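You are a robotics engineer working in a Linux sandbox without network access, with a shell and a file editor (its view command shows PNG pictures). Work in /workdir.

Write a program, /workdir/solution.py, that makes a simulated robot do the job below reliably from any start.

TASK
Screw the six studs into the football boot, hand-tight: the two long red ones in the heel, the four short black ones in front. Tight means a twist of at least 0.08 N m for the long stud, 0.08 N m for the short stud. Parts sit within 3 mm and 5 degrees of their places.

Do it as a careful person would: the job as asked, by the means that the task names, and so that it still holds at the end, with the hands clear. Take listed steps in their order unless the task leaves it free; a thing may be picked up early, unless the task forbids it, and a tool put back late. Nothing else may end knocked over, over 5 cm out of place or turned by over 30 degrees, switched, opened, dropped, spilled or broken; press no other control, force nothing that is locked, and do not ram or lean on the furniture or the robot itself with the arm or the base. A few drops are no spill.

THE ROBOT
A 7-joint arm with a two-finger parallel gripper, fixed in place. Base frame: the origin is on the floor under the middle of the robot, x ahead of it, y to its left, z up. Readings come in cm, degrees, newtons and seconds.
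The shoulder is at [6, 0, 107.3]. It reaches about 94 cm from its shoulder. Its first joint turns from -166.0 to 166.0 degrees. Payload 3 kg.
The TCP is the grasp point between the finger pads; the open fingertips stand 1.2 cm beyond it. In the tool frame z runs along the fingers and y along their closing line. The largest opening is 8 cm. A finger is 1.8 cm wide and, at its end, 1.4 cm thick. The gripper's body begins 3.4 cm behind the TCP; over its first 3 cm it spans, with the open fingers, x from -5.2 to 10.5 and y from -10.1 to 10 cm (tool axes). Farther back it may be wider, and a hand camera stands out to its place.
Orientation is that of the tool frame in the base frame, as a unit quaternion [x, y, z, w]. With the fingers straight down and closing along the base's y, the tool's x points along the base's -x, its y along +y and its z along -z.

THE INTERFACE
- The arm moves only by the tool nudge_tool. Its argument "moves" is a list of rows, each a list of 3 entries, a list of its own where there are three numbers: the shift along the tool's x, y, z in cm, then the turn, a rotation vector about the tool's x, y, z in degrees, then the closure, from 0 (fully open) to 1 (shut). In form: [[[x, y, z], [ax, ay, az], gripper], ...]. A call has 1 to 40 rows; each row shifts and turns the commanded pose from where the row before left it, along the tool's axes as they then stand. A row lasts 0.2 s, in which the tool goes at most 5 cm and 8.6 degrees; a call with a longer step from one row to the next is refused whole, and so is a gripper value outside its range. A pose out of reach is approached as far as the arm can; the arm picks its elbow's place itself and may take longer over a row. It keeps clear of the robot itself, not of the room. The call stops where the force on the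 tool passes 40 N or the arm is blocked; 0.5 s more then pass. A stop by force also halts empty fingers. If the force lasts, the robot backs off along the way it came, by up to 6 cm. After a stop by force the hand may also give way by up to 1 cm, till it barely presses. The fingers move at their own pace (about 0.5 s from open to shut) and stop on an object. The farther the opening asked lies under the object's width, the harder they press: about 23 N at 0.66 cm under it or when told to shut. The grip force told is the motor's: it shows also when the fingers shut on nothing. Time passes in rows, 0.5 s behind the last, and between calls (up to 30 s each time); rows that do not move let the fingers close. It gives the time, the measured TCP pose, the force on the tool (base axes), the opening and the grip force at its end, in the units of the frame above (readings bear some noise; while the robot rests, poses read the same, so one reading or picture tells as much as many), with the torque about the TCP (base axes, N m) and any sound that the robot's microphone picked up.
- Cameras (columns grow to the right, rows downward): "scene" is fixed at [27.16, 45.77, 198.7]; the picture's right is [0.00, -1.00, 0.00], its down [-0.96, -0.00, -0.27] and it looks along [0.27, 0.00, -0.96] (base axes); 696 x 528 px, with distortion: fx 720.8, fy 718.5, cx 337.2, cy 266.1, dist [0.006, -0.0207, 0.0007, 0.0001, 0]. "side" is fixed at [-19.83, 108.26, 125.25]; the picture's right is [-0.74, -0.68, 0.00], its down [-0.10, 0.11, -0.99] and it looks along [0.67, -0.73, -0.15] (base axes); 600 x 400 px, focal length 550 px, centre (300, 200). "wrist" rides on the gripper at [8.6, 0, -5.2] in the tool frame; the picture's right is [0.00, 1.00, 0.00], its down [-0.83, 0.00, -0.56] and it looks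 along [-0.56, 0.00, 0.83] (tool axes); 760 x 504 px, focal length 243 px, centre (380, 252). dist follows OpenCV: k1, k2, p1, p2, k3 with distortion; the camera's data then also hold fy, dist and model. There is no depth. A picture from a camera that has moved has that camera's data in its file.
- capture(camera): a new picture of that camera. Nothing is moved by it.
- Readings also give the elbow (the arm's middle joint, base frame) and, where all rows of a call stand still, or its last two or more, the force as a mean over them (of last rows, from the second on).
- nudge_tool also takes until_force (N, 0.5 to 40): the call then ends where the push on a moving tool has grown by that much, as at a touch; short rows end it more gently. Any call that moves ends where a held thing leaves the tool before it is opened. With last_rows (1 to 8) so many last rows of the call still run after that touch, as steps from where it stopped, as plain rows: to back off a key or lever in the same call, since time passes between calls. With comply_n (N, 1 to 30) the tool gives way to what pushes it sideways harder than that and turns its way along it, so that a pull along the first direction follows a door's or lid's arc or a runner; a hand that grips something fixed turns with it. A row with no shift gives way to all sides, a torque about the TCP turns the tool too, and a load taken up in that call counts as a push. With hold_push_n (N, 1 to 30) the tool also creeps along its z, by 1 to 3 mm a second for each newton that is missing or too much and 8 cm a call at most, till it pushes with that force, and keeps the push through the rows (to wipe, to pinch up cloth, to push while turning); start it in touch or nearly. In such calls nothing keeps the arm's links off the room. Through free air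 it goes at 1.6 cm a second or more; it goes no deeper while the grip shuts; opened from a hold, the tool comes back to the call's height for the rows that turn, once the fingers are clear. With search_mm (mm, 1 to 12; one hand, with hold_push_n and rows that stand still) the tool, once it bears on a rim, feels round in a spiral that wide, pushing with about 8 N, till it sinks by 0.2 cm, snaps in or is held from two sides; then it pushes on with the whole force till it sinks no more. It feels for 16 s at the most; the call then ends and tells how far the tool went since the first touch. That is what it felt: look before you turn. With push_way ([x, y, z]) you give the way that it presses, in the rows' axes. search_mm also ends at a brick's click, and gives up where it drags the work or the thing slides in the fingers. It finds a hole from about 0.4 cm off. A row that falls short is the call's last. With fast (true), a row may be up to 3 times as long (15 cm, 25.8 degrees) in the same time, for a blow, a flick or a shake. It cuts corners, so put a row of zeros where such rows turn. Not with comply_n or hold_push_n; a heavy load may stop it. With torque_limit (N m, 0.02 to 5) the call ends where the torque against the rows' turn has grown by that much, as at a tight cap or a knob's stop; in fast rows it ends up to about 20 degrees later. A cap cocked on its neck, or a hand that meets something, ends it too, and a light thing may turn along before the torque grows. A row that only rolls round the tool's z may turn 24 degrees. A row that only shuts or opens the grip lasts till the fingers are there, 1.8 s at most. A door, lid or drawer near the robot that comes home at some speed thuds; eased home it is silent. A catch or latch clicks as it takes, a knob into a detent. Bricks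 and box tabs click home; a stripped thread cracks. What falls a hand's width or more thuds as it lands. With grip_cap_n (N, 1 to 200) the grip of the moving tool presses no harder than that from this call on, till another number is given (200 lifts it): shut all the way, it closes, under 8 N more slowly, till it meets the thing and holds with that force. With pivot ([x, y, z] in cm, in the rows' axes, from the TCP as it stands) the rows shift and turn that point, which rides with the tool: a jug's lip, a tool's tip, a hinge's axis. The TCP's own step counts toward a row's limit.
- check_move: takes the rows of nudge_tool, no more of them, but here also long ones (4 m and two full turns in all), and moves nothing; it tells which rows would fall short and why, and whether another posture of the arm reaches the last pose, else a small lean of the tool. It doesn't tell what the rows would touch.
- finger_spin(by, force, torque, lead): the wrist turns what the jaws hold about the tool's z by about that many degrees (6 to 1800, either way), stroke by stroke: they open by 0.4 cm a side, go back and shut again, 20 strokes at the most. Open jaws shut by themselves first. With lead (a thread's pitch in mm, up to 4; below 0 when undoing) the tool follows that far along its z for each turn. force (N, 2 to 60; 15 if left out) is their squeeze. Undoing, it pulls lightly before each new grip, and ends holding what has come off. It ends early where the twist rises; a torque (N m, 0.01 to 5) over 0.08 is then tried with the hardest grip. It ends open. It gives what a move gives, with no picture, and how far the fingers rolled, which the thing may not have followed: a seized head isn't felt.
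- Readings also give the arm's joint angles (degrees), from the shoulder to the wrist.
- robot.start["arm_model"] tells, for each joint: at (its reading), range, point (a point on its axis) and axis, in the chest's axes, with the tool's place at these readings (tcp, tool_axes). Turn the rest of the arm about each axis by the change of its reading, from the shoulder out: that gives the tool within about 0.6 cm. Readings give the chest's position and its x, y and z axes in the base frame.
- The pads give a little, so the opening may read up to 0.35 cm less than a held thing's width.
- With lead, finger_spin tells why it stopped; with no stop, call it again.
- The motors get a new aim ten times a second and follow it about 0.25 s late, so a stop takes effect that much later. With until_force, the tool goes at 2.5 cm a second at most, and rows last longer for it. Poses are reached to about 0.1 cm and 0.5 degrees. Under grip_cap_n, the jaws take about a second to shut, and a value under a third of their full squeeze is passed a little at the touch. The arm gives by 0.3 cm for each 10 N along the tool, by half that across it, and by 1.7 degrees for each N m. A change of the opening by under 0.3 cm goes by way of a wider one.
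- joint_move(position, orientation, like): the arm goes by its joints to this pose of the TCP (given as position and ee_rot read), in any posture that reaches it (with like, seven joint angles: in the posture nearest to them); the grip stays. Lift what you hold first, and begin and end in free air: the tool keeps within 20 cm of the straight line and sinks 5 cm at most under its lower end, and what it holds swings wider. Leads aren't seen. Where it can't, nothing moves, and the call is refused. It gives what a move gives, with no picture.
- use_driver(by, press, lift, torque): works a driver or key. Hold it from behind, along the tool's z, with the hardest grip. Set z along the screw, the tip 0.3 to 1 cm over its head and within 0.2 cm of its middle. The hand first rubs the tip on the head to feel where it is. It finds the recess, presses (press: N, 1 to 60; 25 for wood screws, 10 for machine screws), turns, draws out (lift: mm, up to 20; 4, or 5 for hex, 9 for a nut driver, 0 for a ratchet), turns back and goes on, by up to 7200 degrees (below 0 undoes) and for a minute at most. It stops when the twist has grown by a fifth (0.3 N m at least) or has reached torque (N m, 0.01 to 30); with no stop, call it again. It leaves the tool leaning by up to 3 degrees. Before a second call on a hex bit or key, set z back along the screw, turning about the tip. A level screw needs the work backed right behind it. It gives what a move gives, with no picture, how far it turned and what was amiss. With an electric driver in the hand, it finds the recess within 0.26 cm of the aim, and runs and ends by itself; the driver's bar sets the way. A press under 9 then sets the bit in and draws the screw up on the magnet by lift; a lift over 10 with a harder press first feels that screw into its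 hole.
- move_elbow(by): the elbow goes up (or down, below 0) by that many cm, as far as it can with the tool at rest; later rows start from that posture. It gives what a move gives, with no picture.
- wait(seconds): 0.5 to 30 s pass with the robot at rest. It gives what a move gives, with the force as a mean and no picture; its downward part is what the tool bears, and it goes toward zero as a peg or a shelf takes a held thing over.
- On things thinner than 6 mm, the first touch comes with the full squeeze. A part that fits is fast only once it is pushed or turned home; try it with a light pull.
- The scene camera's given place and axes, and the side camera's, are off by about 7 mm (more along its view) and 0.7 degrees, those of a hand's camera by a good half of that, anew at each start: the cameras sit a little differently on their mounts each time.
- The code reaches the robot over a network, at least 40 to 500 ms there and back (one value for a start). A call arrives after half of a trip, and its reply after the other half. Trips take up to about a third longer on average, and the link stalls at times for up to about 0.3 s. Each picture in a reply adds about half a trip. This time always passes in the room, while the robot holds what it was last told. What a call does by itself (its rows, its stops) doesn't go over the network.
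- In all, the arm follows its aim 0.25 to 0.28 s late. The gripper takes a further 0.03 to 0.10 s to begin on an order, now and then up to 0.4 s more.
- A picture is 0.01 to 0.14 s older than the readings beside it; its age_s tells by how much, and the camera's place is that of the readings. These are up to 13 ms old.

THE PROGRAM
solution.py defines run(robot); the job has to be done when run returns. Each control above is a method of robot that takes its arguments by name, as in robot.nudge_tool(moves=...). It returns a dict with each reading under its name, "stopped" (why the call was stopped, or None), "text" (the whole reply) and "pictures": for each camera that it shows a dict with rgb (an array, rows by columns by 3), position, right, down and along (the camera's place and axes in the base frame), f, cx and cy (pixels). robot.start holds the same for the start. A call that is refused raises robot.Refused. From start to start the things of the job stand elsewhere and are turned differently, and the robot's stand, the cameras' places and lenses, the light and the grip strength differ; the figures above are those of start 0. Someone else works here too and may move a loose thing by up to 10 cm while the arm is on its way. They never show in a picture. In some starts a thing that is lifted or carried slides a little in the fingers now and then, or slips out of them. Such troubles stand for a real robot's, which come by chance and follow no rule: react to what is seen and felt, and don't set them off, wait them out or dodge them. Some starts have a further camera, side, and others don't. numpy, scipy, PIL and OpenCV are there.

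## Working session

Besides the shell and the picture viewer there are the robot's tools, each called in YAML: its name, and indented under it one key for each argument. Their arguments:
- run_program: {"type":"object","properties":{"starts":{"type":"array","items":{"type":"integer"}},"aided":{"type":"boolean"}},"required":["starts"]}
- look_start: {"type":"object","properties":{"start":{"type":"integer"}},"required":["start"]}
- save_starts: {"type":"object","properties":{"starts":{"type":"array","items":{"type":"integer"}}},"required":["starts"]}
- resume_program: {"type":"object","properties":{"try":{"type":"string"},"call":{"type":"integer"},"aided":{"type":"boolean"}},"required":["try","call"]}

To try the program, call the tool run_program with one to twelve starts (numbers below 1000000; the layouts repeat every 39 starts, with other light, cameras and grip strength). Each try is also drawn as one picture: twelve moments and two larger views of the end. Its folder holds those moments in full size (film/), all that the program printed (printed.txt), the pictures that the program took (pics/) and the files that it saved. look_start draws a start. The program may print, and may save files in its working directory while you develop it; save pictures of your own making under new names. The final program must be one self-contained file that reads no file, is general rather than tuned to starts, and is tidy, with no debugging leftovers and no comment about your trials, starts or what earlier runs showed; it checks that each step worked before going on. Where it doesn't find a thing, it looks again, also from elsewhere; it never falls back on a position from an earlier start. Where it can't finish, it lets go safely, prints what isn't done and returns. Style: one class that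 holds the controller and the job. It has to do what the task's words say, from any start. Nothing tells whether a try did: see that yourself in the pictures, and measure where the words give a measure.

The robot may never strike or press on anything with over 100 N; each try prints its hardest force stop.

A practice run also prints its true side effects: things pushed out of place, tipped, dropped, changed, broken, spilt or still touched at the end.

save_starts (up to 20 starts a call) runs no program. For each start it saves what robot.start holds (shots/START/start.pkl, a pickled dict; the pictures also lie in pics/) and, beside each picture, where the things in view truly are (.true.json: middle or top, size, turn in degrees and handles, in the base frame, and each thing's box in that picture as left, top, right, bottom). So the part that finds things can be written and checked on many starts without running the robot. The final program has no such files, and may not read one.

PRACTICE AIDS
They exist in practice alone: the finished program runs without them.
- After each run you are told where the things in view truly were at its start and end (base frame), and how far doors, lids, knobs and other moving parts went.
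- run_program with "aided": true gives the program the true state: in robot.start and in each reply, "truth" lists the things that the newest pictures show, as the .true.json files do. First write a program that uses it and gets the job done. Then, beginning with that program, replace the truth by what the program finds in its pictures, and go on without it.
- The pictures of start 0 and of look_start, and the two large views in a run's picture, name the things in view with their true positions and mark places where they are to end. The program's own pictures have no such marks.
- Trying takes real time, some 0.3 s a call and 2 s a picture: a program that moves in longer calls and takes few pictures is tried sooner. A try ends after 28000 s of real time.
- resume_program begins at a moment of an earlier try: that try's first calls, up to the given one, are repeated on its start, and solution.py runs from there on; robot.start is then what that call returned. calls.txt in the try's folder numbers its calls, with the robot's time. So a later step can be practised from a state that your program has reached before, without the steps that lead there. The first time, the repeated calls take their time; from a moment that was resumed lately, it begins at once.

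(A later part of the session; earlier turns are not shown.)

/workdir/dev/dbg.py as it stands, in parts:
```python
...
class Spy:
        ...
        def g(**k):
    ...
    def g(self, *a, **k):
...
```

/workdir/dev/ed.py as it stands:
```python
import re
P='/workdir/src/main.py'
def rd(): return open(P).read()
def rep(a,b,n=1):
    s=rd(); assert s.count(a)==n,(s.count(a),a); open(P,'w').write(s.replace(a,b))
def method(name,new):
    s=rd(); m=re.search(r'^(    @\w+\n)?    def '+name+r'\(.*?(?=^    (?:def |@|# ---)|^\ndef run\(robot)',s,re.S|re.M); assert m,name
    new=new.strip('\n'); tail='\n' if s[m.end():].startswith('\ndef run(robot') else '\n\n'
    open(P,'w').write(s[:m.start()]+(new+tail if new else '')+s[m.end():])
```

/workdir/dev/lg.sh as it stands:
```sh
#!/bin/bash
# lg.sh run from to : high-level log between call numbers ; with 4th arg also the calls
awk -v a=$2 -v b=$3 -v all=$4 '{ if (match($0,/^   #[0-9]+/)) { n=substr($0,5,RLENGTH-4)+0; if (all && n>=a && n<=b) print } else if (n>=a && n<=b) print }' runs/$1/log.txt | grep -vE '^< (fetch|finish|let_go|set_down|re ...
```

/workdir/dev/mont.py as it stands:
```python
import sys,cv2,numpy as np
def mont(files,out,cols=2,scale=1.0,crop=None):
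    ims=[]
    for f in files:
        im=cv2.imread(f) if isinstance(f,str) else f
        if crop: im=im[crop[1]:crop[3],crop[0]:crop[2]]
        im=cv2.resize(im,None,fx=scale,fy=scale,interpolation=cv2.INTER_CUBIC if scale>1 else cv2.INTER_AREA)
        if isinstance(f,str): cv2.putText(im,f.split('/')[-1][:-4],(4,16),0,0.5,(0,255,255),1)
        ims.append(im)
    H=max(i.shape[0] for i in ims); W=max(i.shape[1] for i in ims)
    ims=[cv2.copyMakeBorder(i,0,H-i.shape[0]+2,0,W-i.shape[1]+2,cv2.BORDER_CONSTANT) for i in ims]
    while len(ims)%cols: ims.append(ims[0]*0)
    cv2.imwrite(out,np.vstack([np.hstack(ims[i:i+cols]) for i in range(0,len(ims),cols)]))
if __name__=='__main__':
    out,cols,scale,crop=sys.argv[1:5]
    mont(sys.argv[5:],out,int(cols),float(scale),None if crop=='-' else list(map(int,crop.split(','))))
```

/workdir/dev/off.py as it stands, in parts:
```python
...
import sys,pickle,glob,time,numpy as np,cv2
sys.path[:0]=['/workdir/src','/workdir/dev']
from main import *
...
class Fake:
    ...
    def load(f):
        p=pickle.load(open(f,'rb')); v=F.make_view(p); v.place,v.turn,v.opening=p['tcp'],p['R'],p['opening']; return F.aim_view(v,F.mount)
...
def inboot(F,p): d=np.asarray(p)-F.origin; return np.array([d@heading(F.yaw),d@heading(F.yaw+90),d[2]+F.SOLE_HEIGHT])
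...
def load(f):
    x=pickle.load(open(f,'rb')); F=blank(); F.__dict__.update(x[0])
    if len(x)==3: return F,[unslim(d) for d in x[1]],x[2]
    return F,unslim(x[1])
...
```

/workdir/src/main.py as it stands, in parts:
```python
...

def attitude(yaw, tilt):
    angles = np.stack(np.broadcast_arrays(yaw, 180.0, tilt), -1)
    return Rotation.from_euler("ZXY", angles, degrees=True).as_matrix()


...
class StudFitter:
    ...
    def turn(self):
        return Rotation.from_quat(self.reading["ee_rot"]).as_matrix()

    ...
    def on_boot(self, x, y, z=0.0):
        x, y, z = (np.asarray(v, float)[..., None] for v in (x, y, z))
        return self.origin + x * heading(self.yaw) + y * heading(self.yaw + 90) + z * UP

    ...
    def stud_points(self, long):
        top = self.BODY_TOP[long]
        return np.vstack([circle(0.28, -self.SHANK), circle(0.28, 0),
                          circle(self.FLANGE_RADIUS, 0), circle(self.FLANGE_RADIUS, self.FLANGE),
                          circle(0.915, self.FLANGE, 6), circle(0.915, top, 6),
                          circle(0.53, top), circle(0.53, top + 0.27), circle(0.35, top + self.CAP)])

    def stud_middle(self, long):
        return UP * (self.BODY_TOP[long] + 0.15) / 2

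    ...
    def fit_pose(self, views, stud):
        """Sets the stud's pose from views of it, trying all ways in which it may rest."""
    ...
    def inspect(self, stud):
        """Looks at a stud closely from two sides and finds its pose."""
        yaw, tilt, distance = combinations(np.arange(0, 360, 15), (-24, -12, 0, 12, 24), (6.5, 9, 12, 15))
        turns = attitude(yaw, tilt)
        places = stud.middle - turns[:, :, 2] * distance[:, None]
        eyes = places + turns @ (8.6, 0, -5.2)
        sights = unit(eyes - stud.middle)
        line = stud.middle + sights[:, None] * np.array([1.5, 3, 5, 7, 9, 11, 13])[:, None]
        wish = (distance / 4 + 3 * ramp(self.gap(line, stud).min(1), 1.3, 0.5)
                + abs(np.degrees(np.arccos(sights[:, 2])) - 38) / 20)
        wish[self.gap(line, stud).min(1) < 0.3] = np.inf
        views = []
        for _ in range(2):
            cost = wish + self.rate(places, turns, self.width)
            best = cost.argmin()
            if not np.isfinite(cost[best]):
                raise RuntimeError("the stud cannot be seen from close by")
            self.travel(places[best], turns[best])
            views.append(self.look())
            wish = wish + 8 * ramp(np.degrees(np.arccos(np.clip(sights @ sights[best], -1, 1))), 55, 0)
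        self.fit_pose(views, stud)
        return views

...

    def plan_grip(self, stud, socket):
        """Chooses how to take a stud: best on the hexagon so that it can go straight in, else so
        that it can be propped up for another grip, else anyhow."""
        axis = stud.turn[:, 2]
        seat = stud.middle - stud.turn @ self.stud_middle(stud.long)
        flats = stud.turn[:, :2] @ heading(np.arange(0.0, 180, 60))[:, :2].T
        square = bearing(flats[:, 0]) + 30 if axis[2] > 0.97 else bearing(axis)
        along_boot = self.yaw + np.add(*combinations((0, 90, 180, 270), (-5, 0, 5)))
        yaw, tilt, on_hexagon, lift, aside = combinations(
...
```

```bash
cd /workdir; W=190 dev/lg.sh 020_start23 318 345 1 | cut -c1-190; W=190 dev/lg.sh 020_start23 425 520 | grep -v '^>' | cut -c1-190
```

```text
   #318 t560 r6  p[68.01,25.22,113.02] y179 l9.9 F[-0.2,1.2,-0.5] M0.03 o2.88 q3 -18 q7 17  
< survey [<S [64.0,19.85,91.36] s0.94>,<S [62.61,46.68,90.86] s0.85>] rack [[60.86,23.7,91.56],-91.88] card 11.32
   #320 t565 r1  p[68.03,25.19,113.02] y179 l9.9 F[-0.7,0.1,0.4] M0.0 o6.0 q3 -18 q7 18  
   #321 t568 r9  p[62.67,18.04,103.26] y-120 l-12.1 F[0.1,0.1,0.8] M-0.01 o6.0 q3 -11 q7 -53  
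   #323 t572 r17  p[62.83,21.92,103.1] y120 l-12.1 F[0.6,0.4,0.4] M0.0 o6.0 q3 -18 q7 89  
< fit_pose <S [63.82,20.02,91.68] tilt106 az171 hex-5>
> pick_up [<S [63.82,20.02,91.68] tilt106 az171 hex-5>,[<view>,<view>],4] #324
< plan_grip {cost: 23.78,place: [63.26,20.03,92.16],turn: y179 l-37,opening: 2.55,direct: False,askew: False} 
   #325 t578 r1  p[62.83,21.9,103.1] y120 l-12.1 F[-0.3,-0.7,-0.4] M0.01 o2.62 q3 -18 q7 89  
   #326 t582 r12  p[61.2,19.85,94.69] y179 l-37.1 F[-0.5,0.9,0.0] M0.04 o2.62 q3 -30 q7 88  
   #328 t583 r1  p[61.15,20.19,95.29] y179 l-37.0 F[-0.1,-1.1,0.2] M0.01 o2.62 q3 -29 q7 85  
   #329 t584 r1  p[61.15,20.18,95.04] y179 l-37.0 F[1.1,0.3,-0.7] M0.0 o2.62 q3 -30 q7 86  
   #330 t586 r9 {until: 5.0} p[62.6,20.16,93.13] y179 l-37.0 F[-0.6,-0.5,-0.1] M-0.02 o2.62 q3 -30 q7 89 @ 8: F
! pick_up something is in the fingers way
At the near toe socket: something is in the fingers way
> recover [] #330
> let_go [] #330
   #331 t587 r4  p[61.19,20.41,95.08] y179 l-37.0 F[-0.2,0.6,-0.4] M0.0 o2.62 q3 -29 q7 86  
   #332 t588 r1  p[61.2,20.41,95.07] y179 l-37.0 F[0.2,-0.4,0.7] M-0.01 o2.91 q3 -29 q7 86  
   #333 t589 move_ r0 {by: 40.0} p[61.2,20.41,95.07] y179 l-37.0 F[-0.3,-0.9,-0.2] M-0.03 o2.91 q3 -29 q7 86  
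   #334 t592 r12  p[61.32,6.46,108.85] y-161 l11.8 F[-0.4,-0.9,0.0] M0.02 o2.91 q3 -24 q7 -14  
   #336 t594 r6  p[59.52,25.49,109.05] y179 l15.1 F[0.4,-0.2,0.3] M0.03 o2.91 q3 -20 q7 20  
   #338 t596 r6  p[62.83,46.31,108.81] y159 l12.0 F[-0.5,-0.1,-1.0] M-0.02 o2.91 q3 -15 q7 54  
   #340 t598 r6  p[68.25,25.49,113.07] y180 l10.2 F[-0.8,-0.2,-0.1] M-0.02 o2.91 q3 -20 q7 16  
   #342 t601 r11  p[75.86,34.81,110.79] y99 l19.5 F[-0.1,0.2,0.5] M-0.03 o2.91 q3 -21 q7 98  
   #344 t604 r11  p[65.81,25.29,116.31] y179 l4.8 F[-1.0,-0.2,0.1] M0.01 o2.91 q3 -21 q7 19  
< survey [<S [63.81,20.26,91.36] s0.92>] rack [[60.86,23.7,91.56],-91.88] card 11.32
< fit_pose <S [63.66,20.28,90.94] tilt94 az151 hex17>
< plan_grip {cost: 42.87,place: [63.45,20.28,91.97],turn: y179 l-37,opening: 3.15,direct: False,askew: True} 
< widen_trench True 
! pick_up the rack had to be shifted to make room
At the far toe socket: the rack had to be shifted to make room
< survey [<S [63.81,20.26,90.86] s0.93>] rack [[59.67,23.92,91.56],-88.88] card 11.32
< fit_pose <S [63.59,20.28,90.98] tilt92 az146 hex7>
< plan_grip {cost: 37.8,place: [62.94,20.29,91.68],turn: y-1 l45,opening: 3.15,direct: False,askew: True} 
< widen_trench True 
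! pick_up the rack had to be shifted to make room
At the far toe socket: the rack had to be shifted to make room
< survey [<S [63.81,20.26,90.86] s0.90>] rack [[58.26,23.74,91.56],-84.88] card 11.32
< fit_pose <S [63.59,20.21,90.96] tilt91 az145 hex0>
< plan_grip {cost: 36.45,place: [62.94,20.27,91.66],turn: y-5 l45,opening: 3.15,direct: False,askew: True} 
< widen_trench False 
< pick_up False [0.1,-0.0,1.07] axis [-0.65,-0.5,-0.57]
< plan_set_down [[62.21,49.48,91.99],[[-0.87,0.0,0.5],[0.0,1.0,0.0],[-0.5,0.0,-0.87]]] 
< fit_pose <S [62.5,49.62,91.2] tilt0 az0 hex26>
< plan_grip {cost: 0.06,place: [62.5,49.62,92.19],turn: y-64 l0,opening: 3.1,direct: True,askew: False} 
< pick_up True [-0.08,0.0,1.07] axis [-0.0,0.0,-1.0]
```

```bash
cd /workdir; python3 - <<'E'
import sys; sys.path.insert(0,'/workdir/dev')
from ed import *
rep('''def attitude(yaw, tilt):
    angles = np.stack(np.broadcast_arrays(yaw, 180.0, tilt), -1)''','''def attitude(yaw, tilt, roll=0.0):
    angles = np.stack(np.broadcast_arrays(yaw, 180.0 + roll, tilt), -1)''')
rep("def plan_grip(self, stud, socket):","def plan_grip(self, stud, socket, roll=0.0):")
rep('''        turns = attitude(yaw, tilt)
        local = axis @ turns''','''        turns = attitude(yaw, tilt, roll)
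        local = axis @ turns''')
E
cat > dev/t25.py <<'E'
from off import *
from multiprocessing import Pool
R=pickle.load(open('/workdir/tmp/mc.pkl','rb'))
def job(r):
    s,x,y,o,tilt,_=r; rng=np.random.default_rng(int(abs(x)*1000))
    f=sorted(glob.glob(f'/workdir/runs/020_start{s}/x*_fit_pose.pkl'))[-1]
    F,V,_=load(f); F.studs=[]; F.failed_grips=[]; F.held=None; F.standing={k:None for k in range(5)}
    st=Record(long=False,points=F.stud_points(False),turn=Rotation.from_euler('ZY',(rng.uniform(0,360),tilt),degrees=True).as_matrix())
    P=(st.points-F.stud_middle(False))@st.turn.T; h=-P[:,2].min()
    st.middle=F.on_boot(x,y,h-F.SOLE_HEIGHT); F.studs=[st]
    t=time.time()
    return s,round(x,1),round(y,1),int(tilt),[round(float(F.plan_grip(st,5,roll).cost),1) for roll in (0,10,-10,18,-18)],round(time.time()-t)
if __name__=='__main__':
    for r in Pool(2).map(job,[r for r in R if not r[3][0] and r[2]<5]): print(*r)
E
cd dev; OMP_NUM_THREADS=1 python3 t25.py
```

```text
18 -6.4 2.3 178 [inf, inf, inf, inf, inf] 45
18 -6.5 1.5 178 [inf, inf, inf, inf, inf] 48
18 14.3 -6.2 100 [37.5, inf, inf, inf, inf] 31
20 24.7 2.2 34 [inf, inf, inf, inf, inf] 24
20 25.4 3.8 100 [inf, inf, inf, inf, inf] 25
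23 -6.9 2.7 152 [inf, inf, inf, inf, inf] 35
23 -5.5 -1.9 100 [inf, inf, inf, inf, inf] 17
27 25.3 3.4 100 [inf, inf, inf, inf, inf] 21
27 24.3 -1.6 178 [inf, inf, inf, inf, inf] 36
27 25.2 0.4 34 [inf, inf, inf, inf, inf] 29
27 -6.1 2.8 152 [inf, inf, inf, inf, inf] 31
31 24.5 4.8 100 [inf, inf, inf, inf, inf] 21
31 24.4 2.2 34 [inf, inf, inf, inf, inf] 18
10 -5.9 1.4 34 [inf, inf, inf, inf, inf] 16
10 -6.1 -0.1 100 [inf, inf, inf, inf, inf] 20
24 25.7 0.5 178 [inf, inf, inf, inf, inf] 38
24 25.9 1.0 100 [inf, inf, inf, inf, inf] 31
24 26.0 0.2 34 [inf, inf, inf, inf, inf] 26
24 25.6 0.7 100 [inf, inf, inf, inf, inf] 33
```

```bash
cd /workdir; python3 - <<'E'
import sys; sys.path.insert(0,'/workdir/dev')
from ed import *
rep('''def attitude(yaw, tilt, roll=0.0):
    angles = np.stack(np.broadcast_arrays(yaw, 180.0 + roll, tilt), -1)''','''def attitude(yaw, tilt):
    angles = np.stack(np.broadcast_arrays(yaw, 180.0, tilt), -1)''')
rep("def plan_grip(self, stud, socket, roll=0.0):","def plan_grip(self, stud, socket):")
rep("attitude(yaw, tilt, roll)","attitude(yaw, tilt)")
E
python3 - <<'E'
import sys; sys.path.insert(0,'/workdir/dev')
from off import *
F,V,(s,)=load('/workdir/runs/020_start10/x0554_fit_pose.pkl'); F.fit_pose(V,s); F.studs=[s]; g=F.plan_grip(s,5); print(g.cost,inboot(F,g.place),np.degrees(np.arcsin(g.turn[2,0])))
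E
awk 'length>100' src/main.py | wc -l; awk 'length>110' src/main.py | wc -l; python3 -m black --version; python3 -m yapf --version; python3 -m autopep8 --version; python3 --version
```

```text
17.759393447195585 [24.99796156 -3.12405889  1.83274691] 45.00000000000001
71
19
Python 3.13.15
python3.13: No module named black
python3.13: No module named yapf
python3.13: No module named autopep8
```

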